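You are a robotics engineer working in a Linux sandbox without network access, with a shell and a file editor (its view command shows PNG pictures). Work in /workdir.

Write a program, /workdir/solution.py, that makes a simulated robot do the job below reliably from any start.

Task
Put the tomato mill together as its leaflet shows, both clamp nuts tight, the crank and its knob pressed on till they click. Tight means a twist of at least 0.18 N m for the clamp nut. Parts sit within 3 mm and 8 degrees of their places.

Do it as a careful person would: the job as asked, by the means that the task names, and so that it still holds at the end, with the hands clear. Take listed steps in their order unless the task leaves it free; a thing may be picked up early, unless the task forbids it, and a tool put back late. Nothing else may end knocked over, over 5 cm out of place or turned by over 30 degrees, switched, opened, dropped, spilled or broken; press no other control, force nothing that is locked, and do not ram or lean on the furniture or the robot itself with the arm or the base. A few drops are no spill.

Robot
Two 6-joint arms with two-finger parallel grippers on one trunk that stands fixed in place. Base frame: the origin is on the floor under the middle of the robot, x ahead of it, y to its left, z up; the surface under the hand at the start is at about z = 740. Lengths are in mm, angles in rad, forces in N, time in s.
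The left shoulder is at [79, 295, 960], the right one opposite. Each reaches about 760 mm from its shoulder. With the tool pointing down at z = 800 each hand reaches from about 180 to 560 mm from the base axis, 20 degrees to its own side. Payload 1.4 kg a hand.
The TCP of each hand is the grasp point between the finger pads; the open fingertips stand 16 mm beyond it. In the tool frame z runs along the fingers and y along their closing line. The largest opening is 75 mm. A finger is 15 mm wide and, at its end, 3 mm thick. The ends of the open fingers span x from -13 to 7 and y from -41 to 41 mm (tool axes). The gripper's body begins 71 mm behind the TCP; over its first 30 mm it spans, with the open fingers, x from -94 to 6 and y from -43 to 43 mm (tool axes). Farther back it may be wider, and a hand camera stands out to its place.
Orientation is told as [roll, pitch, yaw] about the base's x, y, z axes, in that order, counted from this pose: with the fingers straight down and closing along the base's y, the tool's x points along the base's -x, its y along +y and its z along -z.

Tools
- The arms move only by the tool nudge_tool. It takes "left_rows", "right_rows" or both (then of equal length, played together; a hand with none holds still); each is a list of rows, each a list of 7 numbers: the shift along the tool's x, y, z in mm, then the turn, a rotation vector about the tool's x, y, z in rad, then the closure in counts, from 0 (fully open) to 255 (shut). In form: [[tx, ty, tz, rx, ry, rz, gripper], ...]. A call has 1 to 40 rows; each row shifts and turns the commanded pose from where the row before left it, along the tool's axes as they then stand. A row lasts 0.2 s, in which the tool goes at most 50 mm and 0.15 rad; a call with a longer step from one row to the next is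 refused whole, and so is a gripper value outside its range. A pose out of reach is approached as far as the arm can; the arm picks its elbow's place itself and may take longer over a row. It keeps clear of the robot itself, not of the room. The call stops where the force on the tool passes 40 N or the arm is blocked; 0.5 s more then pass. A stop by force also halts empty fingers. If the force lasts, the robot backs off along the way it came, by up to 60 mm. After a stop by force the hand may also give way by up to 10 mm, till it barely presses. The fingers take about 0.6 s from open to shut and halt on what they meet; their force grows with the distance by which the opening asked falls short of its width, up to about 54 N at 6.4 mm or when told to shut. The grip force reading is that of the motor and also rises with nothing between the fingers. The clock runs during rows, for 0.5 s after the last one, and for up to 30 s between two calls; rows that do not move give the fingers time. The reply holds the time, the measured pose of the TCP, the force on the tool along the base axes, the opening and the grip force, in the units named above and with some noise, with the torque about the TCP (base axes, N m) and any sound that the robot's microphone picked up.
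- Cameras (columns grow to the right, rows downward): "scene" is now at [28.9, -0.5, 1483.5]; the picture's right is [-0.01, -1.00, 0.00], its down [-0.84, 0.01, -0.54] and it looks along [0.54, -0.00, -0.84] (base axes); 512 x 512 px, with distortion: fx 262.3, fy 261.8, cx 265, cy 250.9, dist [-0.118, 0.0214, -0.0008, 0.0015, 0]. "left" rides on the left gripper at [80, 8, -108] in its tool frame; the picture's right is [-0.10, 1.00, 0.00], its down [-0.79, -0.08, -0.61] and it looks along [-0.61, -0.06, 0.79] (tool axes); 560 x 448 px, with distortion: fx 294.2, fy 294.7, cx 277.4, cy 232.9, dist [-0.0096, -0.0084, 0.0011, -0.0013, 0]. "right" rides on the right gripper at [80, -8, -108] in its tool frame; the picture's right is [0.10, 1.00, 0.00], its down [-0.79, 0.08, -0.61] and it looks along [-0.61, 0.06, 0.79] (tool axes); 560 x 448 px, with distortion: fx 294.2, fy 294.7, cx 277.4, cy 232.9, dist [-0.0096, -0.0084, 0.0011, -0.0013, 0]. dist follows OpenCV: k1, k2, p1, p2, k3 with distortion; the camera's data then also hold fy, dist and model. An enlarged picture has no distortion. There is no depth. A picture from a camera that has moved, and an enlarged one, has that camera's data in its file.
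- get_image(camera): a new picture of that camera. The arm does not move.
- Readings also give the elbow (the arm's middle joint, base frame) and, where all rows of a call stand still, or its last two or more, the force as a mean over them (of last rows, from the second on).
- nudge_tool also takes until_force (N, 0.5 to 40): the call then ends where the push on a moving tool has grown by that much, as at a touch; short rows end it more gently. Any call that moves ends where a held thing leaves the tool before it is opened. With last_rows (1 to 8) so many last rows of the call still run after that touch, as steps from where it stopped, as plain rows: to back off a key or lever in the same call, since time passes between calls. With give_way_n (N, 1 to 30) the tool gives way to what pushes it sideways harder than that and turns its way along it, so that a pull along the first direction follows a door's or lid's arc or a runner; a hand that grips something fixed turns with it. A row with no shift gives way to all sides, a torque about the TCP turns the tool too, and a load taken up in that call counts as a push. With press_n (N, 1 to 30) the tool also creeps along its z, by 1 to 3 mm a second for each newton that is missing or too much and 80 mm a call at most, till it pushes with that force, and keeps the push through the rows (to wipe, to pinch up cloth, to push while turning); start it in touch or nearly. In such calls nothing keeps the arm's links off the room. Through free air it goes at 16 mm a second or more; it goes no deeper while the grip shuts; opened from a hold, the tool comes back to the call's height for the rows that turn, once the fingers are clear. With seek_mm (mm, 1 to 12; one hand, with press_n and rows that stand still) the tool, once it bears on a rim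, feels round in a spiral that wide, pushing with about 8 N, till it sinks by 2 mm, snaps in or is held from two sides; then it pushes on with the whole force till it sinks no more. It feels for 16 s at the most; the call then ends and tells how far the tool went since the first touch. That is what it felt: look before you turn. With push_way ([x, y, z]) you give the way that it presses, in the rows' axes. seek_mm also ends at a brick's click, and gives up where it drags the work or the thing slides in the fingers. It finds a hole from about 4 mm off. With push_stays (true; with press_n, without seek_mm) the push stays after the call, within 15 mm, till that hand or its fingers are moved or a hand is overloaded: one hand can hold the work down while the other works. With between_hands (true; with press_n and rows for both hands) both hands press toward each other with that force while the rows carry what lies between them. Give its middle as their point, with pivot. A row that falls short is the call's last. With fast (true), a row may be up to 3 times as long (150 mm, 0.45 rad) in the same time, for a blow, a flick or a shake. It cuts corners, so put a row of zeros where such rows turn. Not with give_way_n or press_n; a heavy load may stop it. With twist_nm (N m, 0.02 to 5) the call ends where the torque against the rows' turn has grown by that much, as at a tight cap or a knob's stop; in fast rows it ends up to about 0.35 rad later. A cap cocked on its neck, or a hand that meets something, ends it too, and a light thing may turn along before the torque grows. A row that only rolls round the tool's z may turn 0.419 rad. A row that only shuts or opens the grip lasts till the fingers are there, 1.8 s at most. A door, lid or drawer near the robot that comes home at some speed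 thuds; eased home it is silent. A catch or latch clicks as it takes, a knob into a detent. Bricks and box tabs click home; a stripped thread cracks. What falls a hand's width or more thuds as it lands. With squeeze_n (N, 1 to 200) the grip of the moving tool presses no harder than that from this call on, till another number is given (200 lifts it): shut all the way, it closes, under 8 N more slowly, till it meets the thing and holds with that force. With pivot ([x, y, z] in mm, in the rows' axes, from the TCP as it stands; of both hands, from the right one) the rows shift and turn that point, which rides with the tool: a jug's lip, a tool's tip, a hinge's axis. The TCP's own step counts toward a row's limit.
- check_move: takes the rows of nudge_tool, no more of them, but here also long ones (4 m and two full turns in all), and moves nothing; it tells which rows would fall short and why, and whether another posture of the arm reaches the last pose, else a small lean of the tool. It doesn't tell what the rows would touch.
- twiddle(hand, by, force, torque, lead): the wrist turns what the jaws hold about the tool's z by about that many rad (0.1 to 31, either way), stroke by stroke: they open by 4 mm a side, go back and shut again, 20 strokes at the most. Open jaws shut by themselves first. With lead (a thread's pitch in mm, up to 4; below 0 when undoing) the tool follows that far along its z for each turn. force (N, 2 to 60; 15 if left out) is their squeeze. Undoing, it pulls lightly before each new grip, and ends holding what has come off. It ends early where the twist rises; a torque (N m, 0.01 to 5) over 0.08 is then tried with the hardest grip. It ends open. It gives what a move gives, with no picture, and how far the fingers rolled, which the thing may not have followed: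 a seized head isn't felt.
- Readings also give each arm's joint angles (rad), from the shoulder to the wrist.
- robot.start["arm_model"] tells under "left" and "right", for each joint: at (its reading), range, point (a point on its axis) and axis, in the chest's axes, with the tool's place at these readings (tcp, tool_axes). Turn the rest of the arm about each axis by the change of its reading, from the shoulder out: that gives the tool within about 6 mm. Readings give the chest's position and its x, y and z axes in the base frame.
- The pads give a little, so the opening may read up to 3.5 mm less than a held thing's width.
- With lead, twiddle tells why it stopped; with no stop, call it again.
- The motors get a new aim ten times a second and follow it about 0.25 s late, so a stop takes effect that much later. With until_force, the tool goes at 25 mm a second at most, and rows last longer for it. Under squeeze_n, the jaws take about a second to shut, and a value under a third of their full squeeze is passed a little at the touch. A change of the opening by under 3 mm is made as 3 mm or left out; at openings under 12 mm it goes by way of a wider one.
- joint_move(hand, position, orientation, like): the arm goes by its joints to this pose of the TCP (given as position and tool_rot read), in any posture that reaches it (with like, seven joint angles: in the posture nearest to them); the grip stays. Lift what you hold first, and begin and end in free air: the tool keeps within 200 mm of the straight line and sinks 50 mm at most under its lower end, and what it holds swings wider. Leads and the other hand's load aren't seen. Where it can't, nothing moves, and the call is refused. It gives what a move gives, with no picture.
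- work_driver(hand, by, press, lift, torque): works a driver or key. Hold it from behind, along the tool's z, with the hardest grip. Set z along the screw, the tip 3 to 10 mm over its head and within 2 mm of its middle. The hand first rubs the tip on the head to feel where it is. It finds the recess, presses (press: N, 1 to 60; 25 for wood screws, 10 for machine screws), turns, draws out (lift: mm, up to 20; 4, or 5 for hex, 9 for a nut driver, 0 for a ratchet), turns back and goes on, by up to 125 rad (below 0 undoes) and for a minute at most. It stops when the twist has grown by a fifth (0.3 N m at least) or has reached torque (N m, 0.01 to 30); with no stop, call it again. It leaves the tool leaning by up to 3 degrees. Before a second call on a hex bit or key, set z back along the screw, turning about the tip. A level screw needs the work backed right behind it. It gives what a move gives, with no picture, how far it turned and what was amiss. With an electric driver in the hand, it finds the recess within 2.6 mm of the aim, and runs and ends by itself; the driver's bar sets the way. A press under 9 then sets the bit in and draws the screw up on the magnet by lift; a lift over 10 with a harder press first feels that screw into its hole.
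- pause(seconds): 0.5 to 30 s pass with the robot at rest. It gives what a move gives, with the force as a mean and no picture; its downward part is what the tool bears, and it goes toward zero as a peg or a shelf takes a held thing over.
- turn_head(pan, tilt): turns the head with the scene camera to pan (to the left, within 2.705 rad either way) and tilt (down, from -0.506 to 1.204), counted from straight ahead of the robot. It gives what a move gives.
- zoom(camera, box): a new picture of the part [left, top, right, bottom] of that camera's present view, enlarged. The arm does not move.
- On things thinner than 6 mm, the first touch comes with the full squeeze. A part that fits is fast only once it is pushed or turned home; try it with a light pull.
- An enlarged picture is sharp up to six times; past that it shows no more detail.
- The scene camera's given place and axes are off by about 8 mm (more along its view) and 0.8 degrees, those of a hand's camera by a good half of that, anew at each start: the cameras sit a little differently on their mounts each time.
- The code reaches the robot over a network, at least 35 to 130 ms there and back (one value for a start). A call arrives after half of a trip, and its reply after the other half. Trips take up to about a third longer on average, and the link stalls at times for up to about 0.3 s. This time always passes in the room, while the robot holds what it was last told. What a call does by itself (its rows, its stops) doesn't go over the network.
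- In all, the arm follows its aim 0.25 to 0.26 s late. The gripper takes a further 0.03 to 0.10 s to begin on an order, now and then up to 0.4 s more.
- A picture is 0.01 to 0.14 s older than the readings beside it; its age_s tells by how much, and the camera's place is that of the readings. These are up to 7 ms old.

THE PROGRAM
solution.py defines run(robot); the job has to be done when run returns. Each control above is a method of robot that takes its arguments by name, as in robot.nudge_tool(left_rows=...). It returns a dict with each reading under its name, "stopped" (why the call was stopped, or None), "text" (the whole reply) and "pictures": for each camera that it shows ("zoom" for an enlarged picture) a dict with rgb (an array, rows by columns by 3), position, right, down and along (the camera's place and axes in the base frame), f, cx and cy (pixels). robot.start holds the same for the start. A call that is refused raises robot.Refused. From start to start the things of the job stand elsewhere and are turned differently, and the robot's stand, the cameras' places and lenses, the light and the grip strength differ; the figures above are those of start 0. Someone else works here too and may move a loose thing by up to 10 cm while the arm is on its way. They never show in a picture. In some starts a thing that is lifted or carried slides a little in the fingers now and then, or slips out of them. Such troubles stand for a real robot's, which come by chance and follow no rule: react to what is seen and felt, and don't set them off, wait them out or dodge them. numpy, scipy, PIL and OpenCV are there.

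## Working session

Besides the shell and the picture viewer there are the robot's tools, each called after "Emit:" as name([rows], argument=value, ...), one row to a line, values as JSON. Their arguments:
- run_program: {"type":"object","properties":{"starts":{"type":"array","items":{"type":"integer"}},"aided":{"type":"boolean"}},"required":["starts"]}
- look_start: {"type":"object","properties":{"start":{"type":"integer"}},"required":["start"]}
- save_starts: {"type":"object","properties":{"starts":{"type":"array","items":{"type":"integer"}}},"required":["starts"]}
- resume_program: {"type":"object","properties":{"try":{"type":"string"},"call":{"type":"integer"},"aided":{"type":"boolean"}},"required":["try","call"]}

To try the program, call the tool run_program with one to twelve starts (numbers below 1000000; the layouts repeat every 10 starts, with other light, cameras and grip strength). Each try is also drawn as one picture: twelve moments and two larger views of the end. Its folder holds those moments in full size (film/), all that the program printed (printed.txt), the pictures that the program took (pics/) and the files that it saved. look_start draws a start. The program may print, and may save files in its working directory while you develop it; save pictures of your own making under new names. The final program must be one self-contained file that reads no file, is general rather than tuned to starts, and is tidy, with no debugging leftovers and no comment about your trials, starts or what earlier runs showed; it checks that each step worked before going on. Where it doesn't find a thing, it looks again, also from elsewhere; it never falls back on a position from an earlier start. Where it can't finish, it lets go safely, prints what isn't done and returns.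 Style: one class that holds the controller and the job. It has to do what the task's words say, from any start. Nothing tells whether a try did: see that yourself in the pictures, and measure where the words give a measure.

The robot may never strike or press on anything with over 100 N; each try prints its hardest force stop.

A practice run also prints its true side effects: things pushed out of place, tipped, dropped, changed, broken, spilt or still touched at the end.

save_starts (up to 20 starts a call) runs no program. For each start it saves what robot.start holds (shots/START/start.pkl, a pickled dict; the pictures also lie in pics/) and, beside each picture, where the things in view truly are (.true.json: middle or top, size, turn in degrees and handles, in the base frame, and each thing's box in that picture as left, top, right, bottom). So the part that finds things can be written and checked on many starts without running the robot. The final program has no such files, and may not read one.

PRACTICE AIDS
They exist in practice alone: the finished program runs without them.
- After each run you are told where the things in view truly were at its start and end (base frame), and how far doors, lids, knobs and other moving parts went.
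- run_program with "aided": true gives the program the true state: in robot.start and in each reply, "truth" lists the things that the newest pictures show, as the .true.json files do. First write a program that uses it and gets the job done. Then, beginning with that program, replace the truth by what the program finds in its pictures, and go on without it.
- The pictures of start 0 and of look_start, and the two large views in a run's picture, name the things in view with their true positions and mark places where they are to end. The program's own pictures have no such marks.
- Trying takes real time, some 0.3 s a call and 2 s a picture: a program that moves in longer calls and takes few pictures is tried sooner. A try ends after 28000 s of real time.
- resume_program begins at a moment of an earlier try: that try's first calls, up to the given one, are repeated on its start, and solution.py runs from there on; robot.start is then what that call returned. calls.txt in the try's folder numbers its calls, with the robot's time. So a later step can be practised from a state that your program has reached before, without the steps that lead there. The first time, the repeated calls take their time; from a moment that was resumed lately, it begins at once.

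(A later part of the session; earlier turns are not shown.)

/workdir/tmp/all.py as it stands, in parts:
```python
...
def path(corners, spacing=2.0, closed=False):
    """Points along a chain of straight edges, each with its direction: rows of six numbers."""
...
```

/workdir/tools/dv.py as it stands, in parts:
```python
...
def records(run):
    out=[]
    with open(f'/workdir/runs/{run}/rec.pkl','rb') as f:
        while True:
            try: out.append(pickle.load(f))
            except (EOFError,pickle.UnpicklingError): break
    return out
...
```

```bash
cd /workdir && cat src/n_seeing.py src/o_handling.py src/p_job.py
```

```text
    # ------------------------------------------------------------ seeing

    def picture(self, camera, box=None):
        if box is None:
            return self.robot.get_image(camera=camera)["pictures"][camera]
        return self.robot.zoom(camera=camera, box=box)["pictures"]["zoom"]

    def look(self, arm, box=None):
        """A view from a hand's camera; it also tells the tool's pose and the fingers that are in the way."""
        picture = self.picture(arm.name, box)
        angles = self.angles(arm, camera_pose(picture) @ inverse(arm.given_mount))
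        tool = true_forward(arm.chain, arm.errors, angles)[0]
        view = make_view(picture, tool @ arm.mount)
        view.angles, view.tool, view.fingers = angles, tool, [fingers(self.width(arm), tool)]
        if arm.held:
            arm.held.pose = tool @ arm.held.hold
        return view

    def close_up(self, arm, points):
        """An enlarged view of these points from a hand's camera."""
        return self.look(arm, box_around(lens_at(arm.lens, self.tool(arm) @ arm.mount), points, arm.lens.clear.shape))

    def covers(self, view, thing):
        """All that may hide some of the thing in this view."""
        return view.fingers + [(other.part.form, other.pose) for other in self.things.values()
                               if other is not thing and other.pose is not None]

    def overview(self):
        """The whole table as the head sees it, put together from enlargements."""
        for arm in self.arms:
            self.park(arm)
        picture = self.picture("scene")
        if self.head.given is None:
            self.head.given = camera_pose(picture)
        lens, views = make_view(picture, displaced(self.head.given, self.head.errors)), []
        for x in (350, 620):
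            for y in (290, 0, -290):
                corners = [(x + dx, y + dy, TABLE) for dx in (-150, 150) for dy in (-165, 165)]
                views.append(make_view(self.picture("scene", box_around(lens, corners, lens.clear.shape)), lens.pose))
        view = mosaic(views)
        view.fingers = []
        return view

    def survey(self):
        """Finds the bowl and all loose parts anew.  One that isn't seen has no pose afterwards."""
        view = self.overview()
        if self.head.first_view is None:
            self.head.first_view = view
        self.head.bare = cv2.distanceTransform(table_grain(view)[1].astype(np.uint8), cv2.DIST_L2, 3)
        loose = [thing for thing in self.things.values() if thing.in_bowl is None and thing.hold is None]
        found = []
        for name in sorted({thing.kind for thing in loose}):
            found += [(score, name, pose) for score, pose in find(view, name, SEARCH_AREA, TABLE + BAR_REST * (name == "bar"))
                      if score > KINDS[name].plain]
        for thing in loose:
            thing.pose = None
        for _, name, pose in sorted(found, key=lambda entry: -entry[0]):
            taken = any(np.linalg.norm(thing.pose[:2, 3] - pose[:2, 3]) < 23 for thing in loose if thing.pose is not None)
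            waiting = [thing for thing in loose if thing.kind == name and thing.pose is None]
            if waiting and not taken:
                waiting[0].pose = pose
        if self.bowl.pose is None:
            raise RuntimeError("the bowl isn't to be seen")
        self.place_bowl(with_handle_left(view, self.bowl.pose))
        bar = self.things["bar"]
        if bar.pose is not None and bar.in_bowl is None and bar.hold is None:
            self.blocks = np.c_[apply(bar.pose, [(-50, 0, 0), (50, 0, 0)])[:, :2], [(21, TABLE + BAR_REST)] * 2]

    def place_bowl(self, pose):
        """Notes where the bowl stands, and with it all that is fitted to it."""
        self.bowl.pose = pose
        for thing in self.things.values():
            if thing.in_bowl is not None:
                thing.pose = pose @ thing.in_bowl

    def learn(self, arm, view, reaches=(8,)):
        """Refines the arm's model from where a view of its camera shows the table's grain."""
        head, play, sighting = self.head, np.zeros(6), None
        for reach in reaches:
            head.first_view.pose = displaced(head.given, head.errors)
            view.pose = displaced(view.tool, play) @ arm.mount
            pairs = grain_matches(table_grain(view, view.fingers), table_grain(head.first_view), reach)
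            if len(pairs):
                sighting = SimpleNamespace(
                    hand=HANDS.index(arm.name), angles=view.angles, play=play, lens=lens_at(view, None),
                    pixels=project(view, pairs[:, 0]), head_pixels=project(head.first_view, pairs[:, 1]))
                adjust(head, self.arms, self.sightings + [sighting])
                play = sighting.play
            view.tool = true_forward(arm.chain, arm.errors, view.angles)[0]
            view.pose, view.fingers = view.tool @ arm.mount, [fingers(self.width(arm), view.tool)]
        if sighting:
            self.sightings.append(sighting)
        return sighting is not None

    def calibrate(self, arm):
        """Learns where the hand and its camera truly are, by looking at the table from several poses."""
        self.park(self.other(arm))
        views = []
        for x, y, z, yaw, tilt in ((330, 230, 940, -20, 0), (330, 130, 940, -100, 5), (380, 70, 935, -40, 0),
                                   (360, 60, 940, 30, 5), (380, 130, 945, -45, 30), (480, 180, 945, -35, 15)):
            self.travel(arm, pose_of((x, y * arm.side, z), tool_axes(yaw * arm.side * DEG, tilt * DEG)))
            views.append(self.look(arm))
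        arm.lens = views[0]
        arm.mount = true_mount(views, arm.given_mount, self.width(arm))
        learnt = 0
        for view in views:
            view.tool = true_forward(arm.chain, arm.errors, view.angles)[0]
            view.fingers = [fingers(self.width(arm), view.tool)]
            learnt += self.learn(arm, view, (50, 6))
        if learnt < 4:
            raise RuntimeError(f"the {arm.name} hand's camera doesn't make out the table")

    def spot(self, view, thing, reach, turn=0.0):
        """Where a thing stands, within reach (mm) and turn (degrees) of where it is expected, and how well it shows."""
        part, covers = thing.part, self.covers(view, thing)
        pose, _ = best_match(view, part.form, thing.pose, reach, turns_within(part, turn), covers)
        return refine(view, part.form, pose, [2, 2, 0, 0, 0, 2 * DEG * bool(part.period)], covers)

    def line_up(self, view, things, point, reach, turn=0.0, rise=0.0, within=np.inf):
        """Fits several things as one, or only what they have within a distance of a point.

        The fit's `change` takes their expected poses to the seen ones.
        """
        rows = np.vstack([np.hstack(outline(thing.part.form, thing.pose, view.pose[:3, 3], self.covers(view, thing)))
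                          for thing in things]) - np.r_[point, 0, 0, 0]
        form = shape([rows[np.linalg.norm(rows[:, :3], axis=1) < within]])
        pose, _ = best_match(view, form, pose_of(point), reach, np.arange(-turn, turn + 0.5) * DEG)
        fit = refine(view, form, pose, [2, 2, rise, 0, 0, 2 * DEG * bool(turn)])
        fit.change = fit.pose @ pose_of(-point)
        return fit

    def mill(self):
        return [self.bowl] + [thing for thing in self.things.values() if thing.in_bowl is not None]

    def track_mill(self, view, reach=10.0):
        """Corrects where the bowl stands, by all that a wide view shows of the mill."""
        self.place_bowl(raised(self.bowl.pose, TABLE - self.bowl.pose[2, 3]))
        fit = self.line_up(view, self.mill(), self.bowl.pose[:3, 3], reach, round(reach / 2), 1.0)
        if fit.share < 0.3:
            raise RuntimeError("the bowl isn't where it was")
        self.place_bowl(fit.change @ self.bowl.pose)

    def check_hold(self, arm, view):
        """Measures how the held part sits in the fingers."""
        thing, part = arm.held, arm.held.part
        local = SimpleNamespace(**{**vars(view), "pose": arm.mount})
        covers = [fingers(self.width(arm), np.eye(4))]
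        pose, _ = max((best_match(local, part.form, raised(thing.hold, z), 4, turns_within(part, 0), covers)
                       for z in (0, -2, 2, 4, 6)), key=lambda match: match[1])
        fit = refine(local, part.form, pose, [2, 1, 2, 0.7 * DEG, 2 * DEG, 3 * DEG * bool(part.period)], covers)
        if fit.share < 0.35:
            raise RuntimeError(f"the {thing.kind} doesn't sit in the fingers as it should")
        thing.hold, thing.pose = fit.pose, view.tool @ fit.pose

    # ------------------------------------------------------------ choosing grasps

    def grasps(self, arm, thing, pose, tilt, rise, obstacles):
        """A part's grasps all round, at this pose and with this tilt of the tool, and their costs."""
        yaws = yaw_of(pose) + np.arange(0, 360, 180 if thing.kind == "bar" else 10) * DEG
        tools = np.array([grasp_at(thing.part, pose[:3, 3], yaw, tilt * DEG) for yaw in yaws])
        return tools, grasp_costs(arm, tools, rise, hand_spheres(thing.part.width + GAPE), obstacles)

    def plan_carry(self, thing, start, goals, arms, fitting, obstacles=None):
        """The easiest way to take a part from a pose to one of the goals in one grip, or None."""
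        if obstacles is None:
            obstacles = self.obstacles(thing.name)
        rise = thing.part.entry + 38 if fitting else 25
        at_goal = bulk_at(self.bowl.part, WORK_PLACE if thing.kind != "disc" else goals[0] @ upright((0, 0, -40))) if fitting else obstacles
        if fitting and thing.kind != "disc":
            at_goal = obstacles[:0 + len(self.blocks) + 1]
        best = None
        for arm in arms:
            for tilt in range(0, (thing.part.tilt if fitting else 45) + 1, 5):
                if best and 0.4 * tilt > best.cost:
                    break
                picks, pick_costs = self.grasps(arm, thing, start, tilt, thing.part.height - thing.part.grip + 15, obstacles)
                for goal in goals if np.isfinite(pick_costs).any() else ():
                    puts, put_costs = self.grasps(arm, thing, goal, tilt, rise, at_goal)
                    i, j = [(pick_costs + put_costs).argmin()] * 2 if thing.part.keyed else (pick_costs.argmin(), put_costs.argmin())
                    cost = pick_costs[i] + put_costs[j] + 0.4 * tilt
                    if cost < (best.cost if best else np.inf):
                        best = SimpleNamespace(arm=arm, cost=cost, pick=picks[i], goal=puts[j] @ inverse(picks[i]) @ start)
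        return best

    def plan_detour(self, thing, goals, arms, keep_free):
        """A carry to a free spot of the table from which the part can later be fitted."""
        obstacles = np.vstack([self.obstacles(thing.name), keep_free])
        later = np.vstack([self.obstacles(thing.name, "bowl"), bulk_at(self.bowl.part, self.work_place)])
        spots = []
        for x in range(260, 521, 20):
            for y in range(-380, 381, 20):
                for turn in (0, -40, 40) if thing.part.keyed else (0,):
                    pose = upright((x, y, TABLE), yaw_of(thing.pose) + turn * DEG)
                    bulk = bulk_at(thing.part, pose)
                    gap = level_gap(bulk, obstacles)
                    if gap > 25 and (sample(self.head.bare, (bulk[:, :2] - MAP_CORNER)[:, ::-1]) > bulk[:, 2] + 8).all():
                        stretch = min(np.linalg.norm(pose[:2, 3] - arm.chain.points[0, :2]) for arm in arms)
                        way = np.linalg.norm(pose[:2, 3] - thing.pose[:2, 3])
                        spots.append((0.2 * way + max(stretch - 370, 0) + 2 * max(65 - gap, 0), pose))
        plans = []
        for rank, pose in sorted(spots, key=lambda spot: spot[0])[:150]:
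            onward = self.plan_carry(thing, pose, goals, arms, True, later)
            plan = onward and self.plan_carry(thing, thing.pose, [pose], self.arms, False)
            if plan:
                plans.append((plan.cost + onward.cost + 0.1 * rank, plan))
            if len(plans) == 6:
                break
        if not plans:
            raise RuntimeError(f"there is no way to bring the {thing.kind} within reach")
        return min(plans, key=lambda entry: entry[0])[1]

    # ------------------------------------------------------------ picking up and putting down

    def pick(self, thing, plan):
        """Grips a part and lifts it.  Gives False if it turns out to stand elsewhere than planned for."""
        arm, part, expected = plan.arm, thing.part, thing.pose
        self.park(self.other(arm))
        self.set_fingers(arm, part.width + GAPE)
        above = raised(plan.pick, part.height - part.grip + 15)
        self.travel(arm, drawn_in(arm, raised(above, 25)))
        view = self.look(arm)
        self.learn(arm, view)
        fit = self.spot(view, thing, 10, 6)
        if fit.share < 0.45:
            self.survey()
            return False
        thing.pose = fit.pose
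        grasp = thing.pose @ inverse(expected) @ plan.pick
        self.glide(arm, raised(grasp, part.height - part.grip + 6))
        self.glide(arm, raised(grasp, 1.5), 8)
        self.settle(arm, grasp)
        self.set_fingers(arm, 0)
        if abs(self.width(arm) - part.width + 1) > 3.5:
            self.set_fingers(arm, part.width + GAPE)
            self.glide(arm, above)
            raise RuntimeError(f"the fingers missed the {thing.kind}")
        thing.hold = inverse(self.tool(arm)) @ thing.pose
        thing.hold[1, 3] = 0
        arm.held = thing
        self.glide(arm, raised(self.tool(arm), 25), 8)
        return True

    def put_down(self, arm, goal):
        thing = arm.held
        self.travel(arm, raised(goal @ inverse(thing.hold), 22))
        self.check_hold(arm, self.close_up(arm, self.extent(thing, self.tool(arm) @ thing.hold)))
        tool = goal @ inverse(thing.hold)
        self.glide(arm, raised(tool, 3), 8)
        self.glide(arm, raised(tool, -3), 3)
        self.let_go(arm)
        thing.pose = upright(np.r_[thing.pose[:2, 3], TABLE], yaw_of(thing.pose))

    def let_go(self, arm):
        """Eases off, opens the fingers and draws them up clear of the part."""
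        thing, tool = arm.held, self.tool(arm)
        self.send(arm, [self.angles(arm)])
        self.set_fingers(arm, thing.part.width + 14)
        thing.pose, thing.hold, arm.held = tool @ thing.hold, None, None
        self.glide(arm, raised(tool, thing.part.height - thing.part.grip + 15))

    @staticmethod
    def extent(thing, pose):
        """Points that frame a part with a little to spare."""
        return apply(pose, np.vstack([ring(radius + 5, z, count=8)[:, :3] + (x, y, 0)
                                      for x, y, radius, top in thing.part.bulk for z in (-4, top + 3)]))

    # ------------------------------------------------------------ bringing the bowl within reach

    def bowl_track(self):
        """The poses through which the bowl slides to the work place."""
        step = step_between(self.bowl.pose, WORK_PLACE)
        count = int(max(np.linalg.norm(step[:3]) / 7, abs(step[5]) / 0.05)) + 2
        return np.array([displaced(self.bowl.pose, step * share) for share in np.linspace(0, 1, count)])

    def pull_bowl(self):
        """Takes the bowl by a tab and slides it to the work place."""
        spheres, obstacles, options = hand_spheres(50), self.obstacles("bowl"), []
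        for arm in self.arms:
            for side in (-1, 1):
                for tilt in range(10, 46, 5):
                    grasp = grasp_at(self.bowl.part, np.array([side * 107.0, 0, 0]), (side + 1) * np.pi / 2, tilt * DEG)
                    cost = grasp_costs(arm, self.bowl_track()[::-3] @ grasp, 45, spheres, obstacles).max()
                    options.append((cost + 0.2 * tilt, arm, grasp))
        cost, arm, grasp = min(options, key=lambda option: option[0])
        if not np.isfinite(cost):
            raise RuntimeError("neither hand can pull the bowl nearer")
        self.park(self.other(arm))
        self.set_fingers(arm, 50)
        self.travel(arm, raised(self.bowl.pose @ grasp, 45))
        self.track_mill(self.look(arm))
        self.glide(arm, self.bowl.pose @ grasp)
        self.settle(arm, self.bowl.pose @ grasp, 1.2)
        self.set_fingers(arm, 0)
        if abs(self.width(arm) - self.bowl.part.width) < 4:
            self.send(arm, [self.posture(arm, tool) for tool in raised(self.bowl_track() @ grasp, 8)])
            self.send(arm, [self.posture(arm, raised(self.tool(arm), TABLE + grasp[2, 3] - self.tool(arm)[2, 3]))] * 2)
            pose = self.tool(arm) @ inverse(grasp)
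            self.place_bowl(upright(np.r_[pose[:2, 3], TABLE], yaw_of(pose)))
        self.set_fingers(arm, 50)
        self.glide(arm, raised(self.tool(arm), 50))
        self.track_mill(self.look(arm), 25)

    # ------------------------------------------------------------ the job

    def get_ready(self):
        self.reading = self.robot.turn_head(pan=0.0, tilt=1.05)
        self.survey()
        for arm in self.arms:
            self.calibrate(arm)
        self.survey()

    def seats(self, thing):
        """The poses that will do for a part in the mill, and the hands that may fit it."""
        bowl, arms = self.work_place, self.arms
        if thing.kind == "nut":
            nuts = sorted((self.things["nut 1"], self.things["nut 2"]), key=lambda nut: -nut.pose[1, 3])
            arm = arms[nuts[1] is thing]
            return [bowl @ upright((-STUD * arm.side, 0, thing.part.seat))], [arm]
        if thing.kind == "knob":
            return [bowl @ upright((0, -CRANK_ARM, thing.part.seat))], arms
        turns = {"bar": (0, 180), "paddle": (-90, 90), "crank": (-90,)}.get(thing.kind, (0,))
        return [bowl @ upright((0, 0, thing.part.seat), turn * DEG) for turn in turns], arms

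    def make_room(self):
        """Sets aside whatever lies in the bowl's way or would be out of the fingers' reach beside it."""
        self.work_place = WORK_PLACE
        for _ in range(12):
            lane = np.array([(*pose[:2, 3], 100, 0) for pose in self.bowl_track()] + [(*WORK_PLACE[:2, 3], 115, 0)])
            lane = np.vstack([lane, bulk_at(self.bowl.part, WORK_PLACE) + (0, 0, 20, 0)])
            in_way = [thing for thing in self.things.values() if thing is not self.bowl and thing.pose is not None
                      and level_gap(bulk_at(thing.part, thing.pose), lane) < 5]
            if not in_way:
                return
            thing = min(in_way, key=lambda thing: thing.pose[0, 3])
            plan = self.plan_detour(thing, *self.seats(thing), lane)
            if self.pick(thing, plan):
                self.put_down(plan.arm, plan.goal)
```

```bash
cd /workdir && cat src/z_dev.py exp/d3.py exp/r.py build.sh tools/l tools/fits.py tools/fake.py
```

```text
import pickle, time, sys
np.set_printoptions(precision=2, suppress=True, linewidth=220)
class Recorder:
    def __init__(s, robot):
        s.r=robot; s.start=robot.start; s.Refused=robot.Refused; s.f=open('rec.pkl','wb'); s.n=0; s.put('start',{},robot.start)
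    def put(s,name,kw,rep):
        rep=dict(rep); rep['pictures']={k:dict(v,rgb=cv2.imencode('.png',np.asarray(v['rgb']),[cv2.IMWRITE_PNG_COMPRESSION,1])[1]) for k,v in rep.get('pictures',{}).items()}
        pickle.dump((name,kw,rep),s.f); s.f.flush()
    def __getattr__(s,name):
        def call(**kw):
            rep=getattr(s.r,name)(**kw); s.n+=1; s.put(name,kw,rep); s.last=rep; return rep
        return call
class NoFn(pickle.Pickler):
    def reducer_override(s,o): return (int,()) if getattr(o,'__name__','')=='<lambda>' else NotImplemented
D6=np.array([1,1,1,57.3,57.3,57.3])
def fmt(v,p=1): return '['+' '.join('%.*f'%(p,x) for x in np.ravel(v))+']'
def ps(T): return 'None' if T is None else fmt(T[:3,3])+' y%.1f l%.1f'%(yaw_of(T)/DEG,lean_of(T)/DEG)
class Dev(MillAssembler):
    def __init__(s,robot):
        s.attach(robot); super().__init__(s.robot)
    def attach(s,robot):
        s.robot=Recorder(robot); Dev.lf=open('log.txt','w'); Dev.ff=open('fits.pkl','wb'); Dev.me=s; Dev.t0=time.time()
    def log(s,*a):
        print('%d t%.0f r%.0f'%(s.robot.n,s.reading['time_s'],time.time()-Dev.t0),*a,file=Dev.lf,flush=True)
    def dump(s,tag):
        for v in [s.head.first_view]+[getattr(a,'lens',None) for a in s.arms]:
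            if v is not None: v.cache={}
        for t in s.things.values(): t.part=None
        v=s.head.first_view; keep=v.rgb; v.rgb=keep.astype(np.float16)
        f=open(f'state_{tag}.pkl','wb'); NoFn(f).dump({k:v for k,v in vars(s).items() if k not in('robot',)}); f.close(); s.log('STATE',tag,'call',s.robot.n); v.rgb=keep
        for t in s.things.values(): t.part=KINDS[t.kind]
    @classmethod
    def load(c,robot,run,tag):
        s=c.__new__(c); s.attach(robot); vars(s).update(pickle.load(open(f'/workdir/runs/{run}/state_{tag}.pkl','rb')))
        for t in s.things.values(): t.part=KINDS[t.kind]
        s.head.first_view.rgb=s.head.first_view.rgb.astype(np.float32); return s
    def truth(s,*names):
        T=s.robot.get_image(camera='scene').get('truth',[])
        s.log('TRUTH',*['%s %s y%d t%d z%s;'%(t['name'].split()[-1],fmt(t['centre'][:2],0),t['yaw'],t['tilt'],fmt(t['foot_top_z'],0)) for t in T if t['name'].split()[-1] in (names or KINDS)])
    def state(s,arm,tag=''):
        T=s.tool(arm); A=s.tool(arm,arm.aim); r=s.reading
        extra={k:v for k,v in r.items() if not k.startswith(('left','right','chest','head')) and k not in('text','time_s','pictures','truth','arm_model') and v}
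        s.log(' ',tag,arm.name[0],ps(T@pose_of(axes=FINGERS_DOWN)),'lag',fmt(step_between(T,A)*D6),'F',fmt(s.read(arm,'ft_force')),'M',fmt(s.read(arm,'moment'),2),'w',s.width(arm),extra or '')
    def send(s,arm,postures,**o):
        r=super().send(arm,postures,**o); s.state(arm,'mv%d'%len(postures)); return r
    def set_fingers(s,arm,w,**o):
        super().set_fingers(arm,w,**o); s.state(arm,'grip')
    def look(s,arm,box=None):
        v=super().look(arm,box); v.call=s.robot.n; return v
    def survey(s,*a,**k):
        super().survey(*a,**k); s.log('SURVEY',*[f'{t.name} {ps(t.pose)};' for t in s.things.values()])
    def learn(s,arm,view,*a):
        r=super().learn(arm,view,*a); x=s.sightings[-1] if r else None
        s.log('  learn',r and (len(x.pixels),round(x.miss,2),fmt(x.play*D6,2))); return r
    def pick(s,thing,plan):
        s.log('PICK',thing.name,plan.arm.name,ps(thing.pose),'tool',ps(plan.pick@pose_of(axes=FINGERS_DOWN)),'goal',ps(plan.goal),'cost %.1f'%plan.cost); return super().pick(thing,plan)
    def check_hold(s,arm,view,*a,**k):
        h=arm.held.hold; r=super().check_hold(arm,view,*a,**k); s.log('  hold change',fmt(step_between(h,arm.held.hold)*D6,2)); return r
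_refine=refine
def refine(view,form,pose,spread,covers=(),slack=1.0):
    r=_refine(view,form,pose,spread,covers,slack)
    name=next((k for k,p in KINDS.items() if p.form is form),None) or sys._getframe(2).f_code.co_name
    if hasattr(view,'call') and sys._getframe(1).f_code.co_name!='true_mount':
        px=project(view,outline(form,r.pose,view.pose[:3,3],covers)[0])
        pickle.dump(dict(call=view.call,name=name,px=px,pose=r.pose,cam=view.pose,share=r.share,by=sys._getframe(1).f_code.co_name,tool=view.tool,things={t.name:t.pose for t in Dev.me.things.values()}),Dev.ff); Dev.ff.flush()
        Dev.me.log('  fit',name,ps(r.pose),'share %.2f n%d'%(r.share,r.count))
    return r
BASE=dict(paddle='disc',bush='paddle',crank='paddle',nut='bowl',knob='crank')
class X(Dev):
    def fetch(self, thing):
        for _ in range(6):
            goals, arms = self.seats(thing)
            plan = self.plan_carry(thing, thing.pose, goals, arms, True)
            detour = not plan and self.plan_detour(thing, goals, arms, np.zeros((0,4)))
            if self.pick(thing, plan or detour):
                if plan: return plan
                self.put_down(detour.arm, detour.goal)
        raise RuntimeError('fetch')
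    def watch(self, arm, point, up=0):
        o=self.other(arm); d=point-o.chain.points[0]; yaw=np.arctan2(d[1],d[0])
        if o.parked:
            self.set_fingers(o,75)
            self.travel(o, pose_of(np.r_[point[:2]-185*np.array([np.cos(yaw),np.sin(yaw)]),915+up], tool_axes(yaw,(35 if not up else 10)*DEG)))
        self.close_up(o, point+np.array([[x,y,z] for x in(-20,20) for y in(-20,20) for z in(-20,30)])*(3 if up else 1)); self.log('WATCH')
    def wiggle(self, arm, radius, twist=0):
        aim=self.tool(arm,arm.aim)
        steps=[np.r_[radius*np.cos(a),radius*np.sin(a),0,0,0,twist*np.sin(2*a)] for a in np.arange(8)*45*DEG]+[np.zeros(6)]
        self.send(arm,[self.posture(arm,displaced(aim,s)) for s in steps])
    def hover(self, thing):
        plan=self.fetch(thing); arm,part=plan.arm,thing.part
        thing.local=inverse(self.work_place)@plan.goal
        seat=lambda h=0: raised(self.bowl.pose@thing.local,h)
        self.travel(arm, seat(part.entry+38)@inverse(thing.hold))
        self.track_mill(self.look(arm))
        v=self.close_up(arm, np.vstack([self.extent(thing, self.tool(arm) @ thing.hold),apply(seat(),ring(12,0)[:,:3])]))
        self.check_hold(arm, v)
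        if thing.kind in BASE:
            f=self.line_up(v,[self.things[BASE[thing.kind]]],seat(part.entry)[:3,3],3,within=16); self.log('   peg',fmt(f.change[:3,3],2))
            if f.share>.5: thing.local=inverse(self.bowl.pose)@f.change@seat()
        self.glide(arm, seat(part.entry+12)@inverse(thing.hold))
        self.glide(arm, seat(part.entry+4)@inverse(thing.hold),6)
        f=self.line_up(self.look(arm),self.mill(),seat()[:3,3],2); self.log('   low',fmt(f.change[:3,3],2))
        if f.share>.4: self.place_bowl(f.change@self.bowl.pose)
        return arm
    def lower(self,arm,depth=2,watch=True):
        thing=arm.held; part=thing.part
        seat=lambda h=0: raised(self.bowl.pose@thing.local,h)@inverse(thing.hold)
        if watch: self.watch(arm,(self.bowl.pose@thing.local)[:3,3]+UP*part.entry, 60 if part.seat<100 else 0)
        height=lambda: self.tool(arm)[2,3]-seat()[2,3]
        lag=lambda: self.tool(arm)[2,3]-self.tool(arm,arm.aim)[2,3]
        n=0
        for _ in range(40):
            off=((self.bowl.pose@thing.local)-self.tool(arm)@thing.hold)[:2,3]
            self.log('   height %.1f lag %.1f off'%(height(),lag()), fmt(off))
            if lag()>7:
                if height()<depth or n==5: break
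                n+=1; self.wiggle(arm,0.7+.8*n)
            else:
                inside=height()<part.entry-3
                down=min(6,9-lag()) if inside else 2 if np.linalg.norm(off)<1 else 0.7
                self.send(arm,[self.posture(arm,shifted(self.tool(arm,arm.aim),np.r_[off*(0.6 if height()>part.entry-.5 else 0.2),-down]))])
        if watch: self.watch(arm,(self.bowl.pose@thing.local)[:3,3], 60 if part.seat<100 else 0)
        self.truth('bowl',thing.kind)
        return arm
    def finish(self,arm):
        thing=arm.held
        self.let_go(arm); thing.in_bowl=inverse(self.bowl.pose)@upright(np.r_[thing.pose[:2,3],self.bowl.pose[2,3]+thing.part.seat],yaw_of(thing.pose))
        self.place_bowl(self.bowl.pose)
        self.glide(arm,raised(self.tool(arm),15))
        v=self.look(arm); self.track_mill(v); f=self.spot(v,thing,5,6); thing.in_bowl=inverse(self.bowl.pose)@f.pose; self.log('IN BOWL',ps(thing.in_bowl)); self.place_bowl(self.bowl.pose)
        self.truth('bowl',thing.kind); self.work_place=self.bowl.pose
        self.dump(thing.name.replace(' ',''))
def run(robot):
    import traceback
    m=X.load(robot,'015_start21','bush')
    try:
        t=min((m.things['nut 1'],m.things['nut 2']),key=lambda t:t.pose[0,3])
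        m.seats=lambda t: ([m.work_place@upright((-STUD,0,t.part.seat))],[m.arms[0]])
        arm=m.hover(t); m.dump('over'); m.lower(arm,14); m.dump('on')
        for k in range(3):
            m.reading=m.robot.twiddle(hand=arm.name,by=[6.3,31,31][k],lead=1.0,torque=0.22); m.log(m.reading['text'][-500:]); arm.aim=m.read_pose(arm); m.state(arm)
            m.watch(arm,(m.bowl.pose@t.local)[:3,3]); m.truth('bowl','nut')
    except Exception: m.log(traceback.format_exc()); print('EXC')
#!/bin/sh
# ./build.sh            -> final solution.py ; ./build.sh exp/x.py -> dev build
cd /workdir
if [ -z "$1" ]; then cat src/[a-y]_*.py > solution.py; else cat src/[a-y]_*.py src/z_dev.py "$@" > solution.py; fi
python3 -m py_compile solution.py && wc -l solution.py
#!/bin/sh
# tools/l run [from to] 
awk -v a=${2:-0} -v b=${3:-99999} '{ if ($1+0==$1) n=$1; if (n>=a && n<=b) print }' /workdir/runs/$1*/log.txt | sed 's/ M \[[^]]*\]//; s/ r[0-9]* / /; s/\(lag \[[^ ]* [^ ]* [^ ]*\) [^]]*\]/\1]/; s/   */ /g' | cut -c1-${W:-170}
# tools/fits.py run [first last] [size] : overlays of logged fits
import sys; sys.path.insert(0,'/workdir/tools')
from dv import *
def fits(run):
    out=[]
    with open(f'/workdir/runs/{run}/fits.pkl','rb') as f:
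        while True:
            try: out.append(pickle.load(f))
            except (EOFError,pickle.UnpicklingError): break
    return out
def overlay(rgb,P,size,crop=True,margin=30):
    H,W=rgb.shape[:2]
    A=np.vstack(P) if P else np.zeros((0,2)); A=A[(A>0).all(1)&(A<[W,H]).all(1)]
    if not len(A) or not crop: lo,hi=np.zeros(2),np.array([W,H],float)
    else: lo,hi=np.maximum(A.min(0)-margin,0),np.minimum(A.max(0)+margin,[W,H])
    k=size/(hi-lo).max(); o=(lo+hi)/2-size/2/k
    im=cv2.warpAffine(rgb,np.array([[k,0,-o[0]*k],[0,k,-o[1]*k]]),(size,size),flags=cv2.INTER_CUBIC if k>1 else cv2.INTER_LINEAR)
    for p,col in zip(P,[(0,255,0),(0,120,255),(255,255,0),(255,0,255),(0,255,255)]*5):
        for u in (p-o)*k:
            if np.abs(u).max()<1e4: cv2.circle(im,(int(u[0]*16),int(u[1]*16)),10,col,-1,cv2.LINE_AA,4)
    return im
if __name__=='__main__':
    run=sys.argv[1]; R=records(run); F=fits(run); opt=dict(a.split('=') for a in sys.argv[2:] if '=' in a); sel=[a for a in sys.argv[2:] if '=' not in a]
    calls=[]
    for a in sel:
        if '-' in a: lo,hi=map(int,a.split('-')); calls+=[c for c in range(lo,min(hi+1,len(R))) if R[c][2]['pictures']]
        else: calls.append(int(a))
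    if not sel: calls=sorted({f['call'] for f in F})
    size=int(opt.get('s',330)); ims=[]
    for c in calls:
        fs=[f for f in F if f['call']==c]
        ims.append(label(overlay(pic(R[c][2])['rgb'],[f['px'] for f in fs] if opt.get('o','1')=='1' else [],size,opt.get('crop','1')=='1'),f"{c} "+' '.join('%s %.2f'%(f['name'],f['share']) for f in fs)))
    save(ims,min(len(ims),int(opt.get('c',4))))
# offline smoke test: ideal robot for planning only
import sys; sys.path.insert(0,'tools')
from dv import *
def planner(s):
    st=pickle.load(open(f'/workdir/shots/{s}/start.pkl','rb')); m=MillAssembler(SimpleNamespace(start=st))
    T=truth_poses(json.load(open(f'/workdir/shots/{s}/pics/000_scene.true.json'))['things'])
    if s%10==9 and len(T)<9: T.append(('nut',upright((624,254,740))))
    for n,p in T: next(t for t in m.things.values() if t.kind==n and t.pose is None).pose=p
    b=np.zeros((570,900),np.uint8); b[35:,int(m.things['bar'].pose[1,3]-40+470):]=1; b[230:,int(m.bowl.pose[1,3]+280+470):]=0
    m.head.bare=cv2.distanceTransform(b,cv2.DIST_L2,3)
    m.blocks=np.c_[apply(m.things['bar'].pose, [(-50, 0, 0), (50, 0, 0)])[:, :2], [(21, TABLE + BAR_REST)] * 2]
    return m
def desc(t,p): return '%s %s t%d (%d,%d)>(%d,%d) c%d'%(t.name,p.arm.name[0],round(180-lean_of(p.pick)/DEG),*t.pose[:2,3],*p.goal[:2,3],p.cost)
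if __name__=='__main__':
  for s in map(int,sys.argv[1:]):
    m=planner(s); t0=time.time(); o=[]
    def pick(t,p): o.append(desc(t,p)); t.pose=p.goal; return False
    m.pick=pick; m.make_room(); m.place_bowl(WORK_PLACE); o.append('|')
    for t in list(m.things.values())[1:]:
        g,a=m.seats(t); p=m.plan_carry(t,t.pose,g,a,True)
        if not p:
            try: pick(t,m.plan_detour(t,g,a,np.zeros((0,4)))); p=m.plan_carry(t,t.pose,g,a,True)
            except RuntimeError as e: o.append('FAIL '+t.name); continue
        o.append('%s:%s%d c%d'%(t.name,p.arm.name[0],round(180-lean_of(p.pick)/DEG),p.cost)); t.pose=p.goal
    print(s,'%.0fs'%(time.time()-t0),'; '.join(o))
```

```bash
cd /workdir && cat tools/dv.py && python3 - <<'E'
import sys; sys.path.insert(0,'tools')
from dv import *
R=records('016_start21')
for i,(n,kw,rep) in enumerate(R):
    if n=='twiddle':
        print(i,kw); print(rep['text']); print({k:v for k,v in rep.items() if not k.startswith(('right','pictures','text','truth'))})
print(R[33][0],R[33][2]['text'])
E
tools/l 016 15 60
```

```text
import glob, pickle, sys, json, time
import numpy as np, cv2
from PIL import Image
np.set_printoptions(precision=2, suppress=True, linewidth=200)
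_s=''.join(open(_f).read() for _f in sorted(glob.glob('/workdir/src/[a-y]_*.py'))); open('/workdir/tmp/all.py','w').write(_s); exec(compile(_s,'/workdir/tmp/all.py','exec'))
def draw(view,items,size=480,margin=25,box=None):
    P=[project(view,outline(f,p,view.pose[:3,3],c[0] if c else ())[0]) for f,p,*c in items]
    if box is None:
        A=np.vstack(P); H,W=view.clear.shape; A=A[(A>0).all(1)&(A<[W,H]).all(1)]
        if not len(A): A=np.array([[0,0],[W,H]])
        lo,hi=A.min(0)-margin,A.max(0)+margin
    else: lo,hi=np.array(box[:2],float),np.array(box[2:],float)
    k=size/(hi-lo).max(); o=(lo+hi)/2-size/2/k
    im=cv2.warpAffine(np.clip(view.rgb,0,255).astype(np.uint8),np.array([[k,0,-o[0]*k],[0,k,-o[1]*k]]),(size,size),flags=cv2.INTER_CUBIC)
    for p,col in zip(P,[(0,255,0),(0,120,255),(255,255,0),(255,0,255),(0,255,255)]*5):
        for u in (p-o)*k:
            if np.abs(u).max()<1e4: cv2.circle(im,(int(u[0]*16),int(u[1]*16)),10,col,-1,cv2.LINE_AA,4)
    return im
def label(im,t):
    cv2.putText(im,t,(3,13),0,.42,(0,0,0),3); cv2.putText(im,t,(3,13),0,.42,(255,255,0),1); return im
def save(ims,cols,f='/workdir/tmp/a.png'):
    ims=list(ims)
    while len(ims)%cols: ims.append(ims[0]*0)
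    Image.fromarray(np.vstack([np.hstack(ims[i:i+cols]) for i in range(0,len(ims),cols)])).save(f)
def records(run):
    out=[]
    with open(f'/workdir/runs/{run}/rec.pkl','rb') as f:
        while True:
            try: out.append(pickle.load(f))
            except (EOFError,pickle.UnpicklingError): break
    return out
def dec(rep):
    return dict(rep,pictures={k:dict(v,rgb=cv2.imdecode(v['rgb'],1)) for k,v in rep['pictures'].items()})
def pic(rep): return list(dec(rep)['pictures'].values())[0]
def truth_poses(T):
    out=[]
    for t in T:
        n=t['name'].split()[-1]
        if n not in KINDS: continue
        a=t['yaw']*DEG; d=np.array([np.cos(a),np.sin(a),0]); c=np.array([*t['centre'][:2],t['foot_top_z'][0]])
        if n=='crank': c=c-28.3*d
        if n=='bowl': c=c+51*d; a+=np.pi/2
        out.append((n,upright(c,a)))
    return out
34 {'hand': 'left', 'by': 6.3, 'lead': 1.0, 'torque': 0.22}
time_s: 499.9
left_position: [398.5, 115.9, 879.4]
left_tool_rot: [-0.035, 0.01, -2.328]
left_ft_force: [-0.2, -0.3, 0.3]
left_mean force: [-0.21, -0.07, 0.18]
left_moment: [0.03, 0.03, 0.0]
left_gripper_width: 75.0
left_grasp_force: 0.1
left_joint angles: [0.618, 0.487, 0.0, 1.623, 1.065, 1.587, -1.71]
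left_elbow: [177.1, 217.0, 1193.2]
right_position: [274.7, -22.6, 922.3]
right_tool_rot: [0.017, -0.658, 0.867]
right_ft_force: [1.0, 1.3, 0.5]
right_mean force: [0.29, 0.13, -0.26]
right_moment: [-0.03, 0.0, -0.02]
right_gripper_width: 75.0
right_grasp_force: 0.1
right_joint angles: [0.913, -0.073, 0.0, 2.225, 0.332, 1.581, 0.035]
right_elbow: [60.0, -300.0, 1223.0]
chest position: [-0.1, 0.1, 960.3]
chest axes: [[1.0, 0.0, 0.0], [0.0, 1.0, 0.0], [0.0, 0.0, 1.0]]
head pan, tilt: [-0.002, 1.049]
fingers rolled: 3.142
strokes: 5
{'stopped': None, 'time_s': 499.9, 'left_position': [398.5, 115.9, 879.4], 'left_tool_rot': [-0.035, 0.01, -2.328], 'left_ft_force': [-0.2, -0.3, 0.3], 'left_mean force': [-0.21, -0.07, 0.18], 'left_moment': [0.03, 0.03, 0.0], 'left_gripper_width': 75.0, 'left_grasp_force': 0.1, 'left_joint angles': [0.618, 0.487, 0.0, 1.623, 1.065, 1.587, -1.71], 'left_elbow': [177.1, 217.0, 1193.2], 'chest position': [-0.1, 0.1, 960.3], 'chest axes': [[1.0, 0.0, 0.0], [0.0, 1.0, 0.0], [0.0, 0.0, 1.0]], 'head pan, tilt': [-0.002, 1.049], 'fingers rolled': 3.142, 'strokes': 5}
37 {'hand': 'left', 'by': 31, 'lead': 1.0, 'torque': 0.22}
time_s: 566.1
left_position: [398.9, 114.8, 875.5]
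left_tool_rot: [-0.036, 0.028, -2.119]
left_ft_force: [0.4, -1.2, 0.3]
left_mean force: [0.1, -0.24, 0.08]
left_moment: [-0.01, -0.02, 0.01]
left_gripper_width: 75.0
left_grasp_force: 0.0
left_joint angles: [0.625, 0.534, 0.0, 1.571, 1.075, 1.595, -1.494]
left_elbow: [184.9, 210.0, 1187.0]
right_position: [274.6, -22.5, 922.5]
right_tool_rot: [0.017, -0.66, 0.869]
right_ft_force: [1.2, -1.0, -0.3]
right_mean force: [0.11, 0.01, 0.06]
right_moment: [0.0, -0.01, 0.01]
right_gripper_width: 75.0
right_grasp_force: 0.0
right_joint angles: [0.913, -0.075, 0.0, 2.225, 0.332, 1.581, 0.035]
right_elbow: [60.0, -300.0, 1223.0]
chest position: [-0.1, 0.1, 960.3]
chest axes: [[1.0, 0.0, 0.0], [0.0, 1.0, 0.0], [0.0, 0.0, 1.0]]
head pan, tilt: [-0.002, 1.049]
fingers rolled: 1.937
strokes: 3
{'stopped': None, 'time_s': 566.1, 'left_position': [398.9, 114.8, 875.5], 'left_tool_rot': [-0.036, 0.028, -2.119], 'left_ft_force': [0.4, -1.2, 0.3], 'left_mean force': [0.1, -0.24, 0.08], 'left_moment': [-0.01, -0.02, 0.01], 'left_gripper_width': 75.0, 'left_grasp_force': 0.0, 'left_joint angles': [0.625, 0.534, 0.0, 1.571, 1.075, 1.595, -1.494], 'left_elbow': [184.9, 210.0, 1187.0], 'chest position': [-0.1, 0.1, 960.3], 'chest axes': [[1.0, 0.0, 0.0], [0.0, 1.0, 0.0], [0.0, 0.0, 1.0]], 'head pan, tilt': [-0.002, 1.049], 'fingers rolled': 1.937, 'strokes': 3}
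40 {'hand': 'left', 'by': 31, 'lead': 1.0, 'torque': 0.22}
time_s: 627.9
left_position: [407.9, 108.6, 872.4]
left_tool_rot: [-0.007, 0.035, -1.857]
left_ft_force: [0.9, -0.5, -0.3]
left_mean force: [0.89, -0.74, 0.05]
left_moment: [0.02, 0.02, -0.02]
left_gripper_width: 27.7
left_grasp_force: 15.9
left_joint angles: [0.621, 0.602, 0.0, 1.475, 1.082, 1.602, -1.236]
left_elbow: [198.1, 201.0, 1177.9]
right_position: [274.5, -22.3, 922.7]
right_tool_rot: [0.018, -0.661, 0.869]
right_ft_force: [0.4, 0.0, 0.1]
right_mean force: [-0.02, 0.0, -0.07]
right_moment: [-0.01, 0.0, 0.03]
right_gripper_width: 75.0
right_grasp_force: 0.0
right_joint angles: [0.913, -0.075, 0.0, 2.225, 0.33, 1.58, 0.035]
right_elbow: [60.0, -300.0, 1223.0]
chest position: [-0.1, 0.1, 960.3]
chest axes: [[1.0, 0.0, 0.0], [0.0, 1.0, 0.0], [0.0, 0.0, 1.0]]
head pan, tilt: [-0.002, 1.049]
fingers rolled: 1.396
strokes: 3
stopped: the arm has no room for the strokes
{'stopped': 'the arm has no room for the strokes', 'time_s': 627.9, 'left_position': [407.9, 108.6, 872.4], 'left_tool_rot': [-0.007, 0.035, -1.857], 'left_ft_force': [0.9, -0.5, -0.3], 'left_mean force': [0.89, -0.74, 0.05], 'left_moment': [0.02, 0.02, -0.02], 'left_gripper_width': 27.7, 'left_grasp_force': 15.9, 'left_joint angles': [0.621, 0.602, 0.0, 1.475, 1.082, 1.602, -1.236], 'left_elbow': [198.1, 201.0, 1177.9], 'chest position': [-0.1, 0.1, 960.3], 'chest axes': [[1.0, 0.0, 0.0], [0.0, 1.0, 0.0], [0.0, 0.0, 1.0]], 'head pan, tilt': [-0.002, 1.049], 'fingers rolled': 1.396, 'strokes': 3}
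get_image taken
15 t413 fit track_mill [398.9 11.0 741.6] y-0.2 l0.0 share 0.58 n696
16 t413 fit nut [1.1 -0.0 18.5] y-179.9 l179.7 share 0.74 n173
16 t413 hold change [1.21 -0.01 -0.72 -0.21 0.45 0.23]
16 t413 fit hover [394.0 107.6 871.6] y-0.0 l0.0 share 0.54 n45
16 t413 peg [0.13 -0.22 -0.00]
17 t415 mv2 l [394.8 107.3 902.9] y-27.0 l0.5 lag [-0.4 -0.7 1.6] F [2.7 -1.4 0.1] w 25.6 
18 t416 mv2 l [394.9 106.7 896.5] y-27.1 l0.7 lag [-0.4 -0.2 -0.7] F [0.2 0.1 -0.9] w 25.6 
19 t416 fit hover [394.1 108.0 859.1] y-0.0 l0.0 share 0.57 n644
19 t416 low [0.09 0.33 -0.00]
19 t416 STATE over call 19
20 t418 grip r [249.5 -449.0 999.7] y-29.9 l0.3 lag [0.6 -0.9 0.2] F [-0.1 0.6 0.4] w 75.0 
21 t422 mv19 r [278.0 -35.4 915.1] y50.6 l34.9 lag [-1.2 0.3 -0.1] F [-0.1 1.4 0.6] w 75.0 
22 t422 WATCH
22 t422 height 18.8 lag 0.7 off [-0.0 0.7]
23 t423 mv1 l [394.3 107.5 894.0] y-27.1 l0.6 lag [0.1 -0.6 -0.2] F [1.7 -1.0 0.1] w 25.6 
23 t423 height 16.3 lag 0.2 off [0.6 -0.0]
24 t424 mv1 l [395.3 108.3 892.6] y-26.8 l0.6 lag [-0.6 -1.4 -0.8] F [-3.5 2.6 -1.2] w 25.6 
24 t424 height 15.0 lag 0.8 off [-0.5 -0.8]
25 t425 mv1 l [395.2 106.8 892.5] y-27.1 l0.7 lag [-0.8 -0.4 -2.7] F [-0.3 0.3 0.7] w 25.6 
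25 t425 height 14.9 lag 2.7 off [-0.4 0.7]
26 t425 mv1 l [394.9 106.4 890.9] y-27.2 l0.8 lag [-0.7 0.4 -3.1] F [2.5 -1.0 1.5] w 25.6 
26 t425 height 13.3 lag 3.1 off [-0.1 1.1]
27 t426 mv1 l [395.0 107.2 890.1] y-27.0 l0.7 lag [-0.9 0.2 -3.0] F [0.5 0.0 -0.1] w 25.6 
27 t426 height 12.5 lag 3.0 off [-0.2 0.3]
28 t427 mv1 l [395.0 107.5 888.1] y-27.0 l0.7 lag [-1.0 0.1 -3.0] F [0.0 -0.8 0.2] w 25.6 
28 t427 height 10.5 lag 3.0 off [-0.2 -0.0]
29 t428 mv1 l [395.2 107.6 885.9] y-27.0 l0.7 lag [-1.2 -0.0 -2.8] F [-2.2 1.4 -0.3] w 25.6 
29 t428 height 8.3 lag 2.8 off [-0.3 -0.1]
30 t429 mv1 l [394.9 106.9 882.0] y-27.2 l0.7 lag [-0.9 0.7 -4.9] F [-0.1 2.7 2.2] w 25.6 
30 t429 height 4.3 lag 4.9 off [-0.0 0.6]
31 t430 mv1 l [395.5 107.5 882.2] y-27.1 l0.9 lag [-1.5 0.2 -9.2] F [3.3 -1.4 4.4] w 25.6 
31 t430 height 4.6 lag 9.2 off [-0.7 0.0]
32 t430 WATCH
33 t430 TRUTH bowl [452 16] y-177 t0 z[740 870]; nut [656 172] y141 t0 z[740 755]; nut [396 110] y154 t0 z[864 879];
33 t430 STATE on call 33
34 t500 ]
right_position: [274.7, -22.6, 922.3]
right_tool_rot: [0.017, -0.658, 0.867]
right_ft_force: [1.0, 1.3, 0.5]
right_mean force: [0.29, 0.13, -0.26]
right_moment: [-0.03, 0.0, -0.02]
right_gripper_width: 75.0
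right_grasp_force: 0.1
right_joint angles: [0.913, -0.073, 0.0, 2.225, 0.332, 1.581, 0.035]
right_elbow: [60.0, -300.0, 1223.0]
chest position: [-0.1, 0.1, 960.3]
chest axes: [[1.0, 0.0, 0.0], [0.0, 1.0, 0.0], [0.0, 0.0, 1.0]]
head pan, tilt: [-0.002, 1.049]
fingers rolled: 3.142
strokes: 5
34 t500 l [397.3 109.9 880.1] y-134.7 l0.6 lag [0.0 0.0 0.0] F [-0.2 -0.3 0.3] w 75.0 {'fingers rolled': 3.142, 'strokes': 5}
35 t500 WATCH
36 t500 TRUTH bowl [452 17] y-177 t0 z[740 870]; nut [656 172] y141 t0 z[740 755]; nut [396 111] y-24 t0 z[863 878];
37 t566 0]
right_position: [274.6, -22.5, 922.5]
right_tool_rot: [0.017, -0.66, 0.869]
right_ft_force: [1.2, -1.0, -0.3]
right_mean force: [0.11, 0.01, 0.06]
right_moment: [0.0, -0.01, 0.01]
right_gripper_width: 75.0
right_grasp_force: 0.0
right_joint angles: [0.913, -0.075, 0.0, 2.225, 0.332, 1.581, 0.035]
right_elbow: [60.0, -300.0, 1223.0]
chest position: [-0.1, 0.1, 960.3]
chest axes: [[1.0, 0.0, 0.0], [0.0, 1.0, 0.0], [0.0, 0.0, 1.0]]
head pan, tilt: [-0.002, 1.049]
fingers rolled: 1.937
strokes: 3
37 t566 l [397.4 109.2 875.8] y-122.7 l0.7 lag [0.0 0.0 0.0] F [0.4 -1.2 0.3] w 75.0 {'fingers rolled': 1.937, 'strokes': 3}
38 t566 WATCH
39 t566 TRUTH bowl [452 17] y-177 t0 z[740 870]; nut [656 172] y141 t0 z[740 755]; nut [397 112] y-126 t0 z[863 878];
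40 t628 ght_tool_rot: [0.018, -0.661, 0.869]
right_ft_force: [0.4, 0.0, 0.1]
right_mean force: [-0.02, 0.0, -0.07]
right_moment: [-0.01, 0.0, 0.03]
right_gripper_width: 75.0
right_grasp_force: 0.0
right_joint angles: [0.913, -0.075, 0.0, 2.225, 0.33, 1.58, 0.035]
right_elbow: [60.0, -300.0, 1223.0]
chest position: [-0.1, 0.1, 960.3]
chest axes: [[1.0, 0.0, 0.0], [0.0, 1.0, 0.0], [0.0, 0.0, 1.0]]
head pan, tilt: [-0.002, 1.049]
fingers rolled: 1.396
strokes: 3
stopped: the arm has no room for the strokes
40 t628 l [406.1 103.5 872.5] y-107.7 l0.6 lag [0.0 0.0 0.0] F [0.9 -0.5 -0.3] w 27.7 {'stopped': 'the arm has no room for the strokes', 'fingers rolled': 1.396, 'strokes
41 t628 WATCH
42 t628 TRUTH bowl [431 6] y163 t0 z[740 870]; nut [656 172] y141 t0 z[740 755]; nut [410 113] y98 t0 z[863 878];
```

```bash
cd /workdir && ls runs/016_start21 runs/016_start21/film && python3 tools/fits.py 016_start21 15-45 s=380 c=4 crop=0 o=0
```

```text
runs/016_start21:
calls.txt
film
film.png
fits.pkl
log.txt
pics
printed.txt
rec.pkl
solution.py
state_on.pkl
state_over.pkl

runs/016_start21/film:
00_228s.png
01_254s.png
02_269s.png
03_299s.png
04_339s.png
05_377s.png
06_392s.png
07_430s.png
08_500s.png
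09_566s.png
10_628s.png
11_628s.png
```

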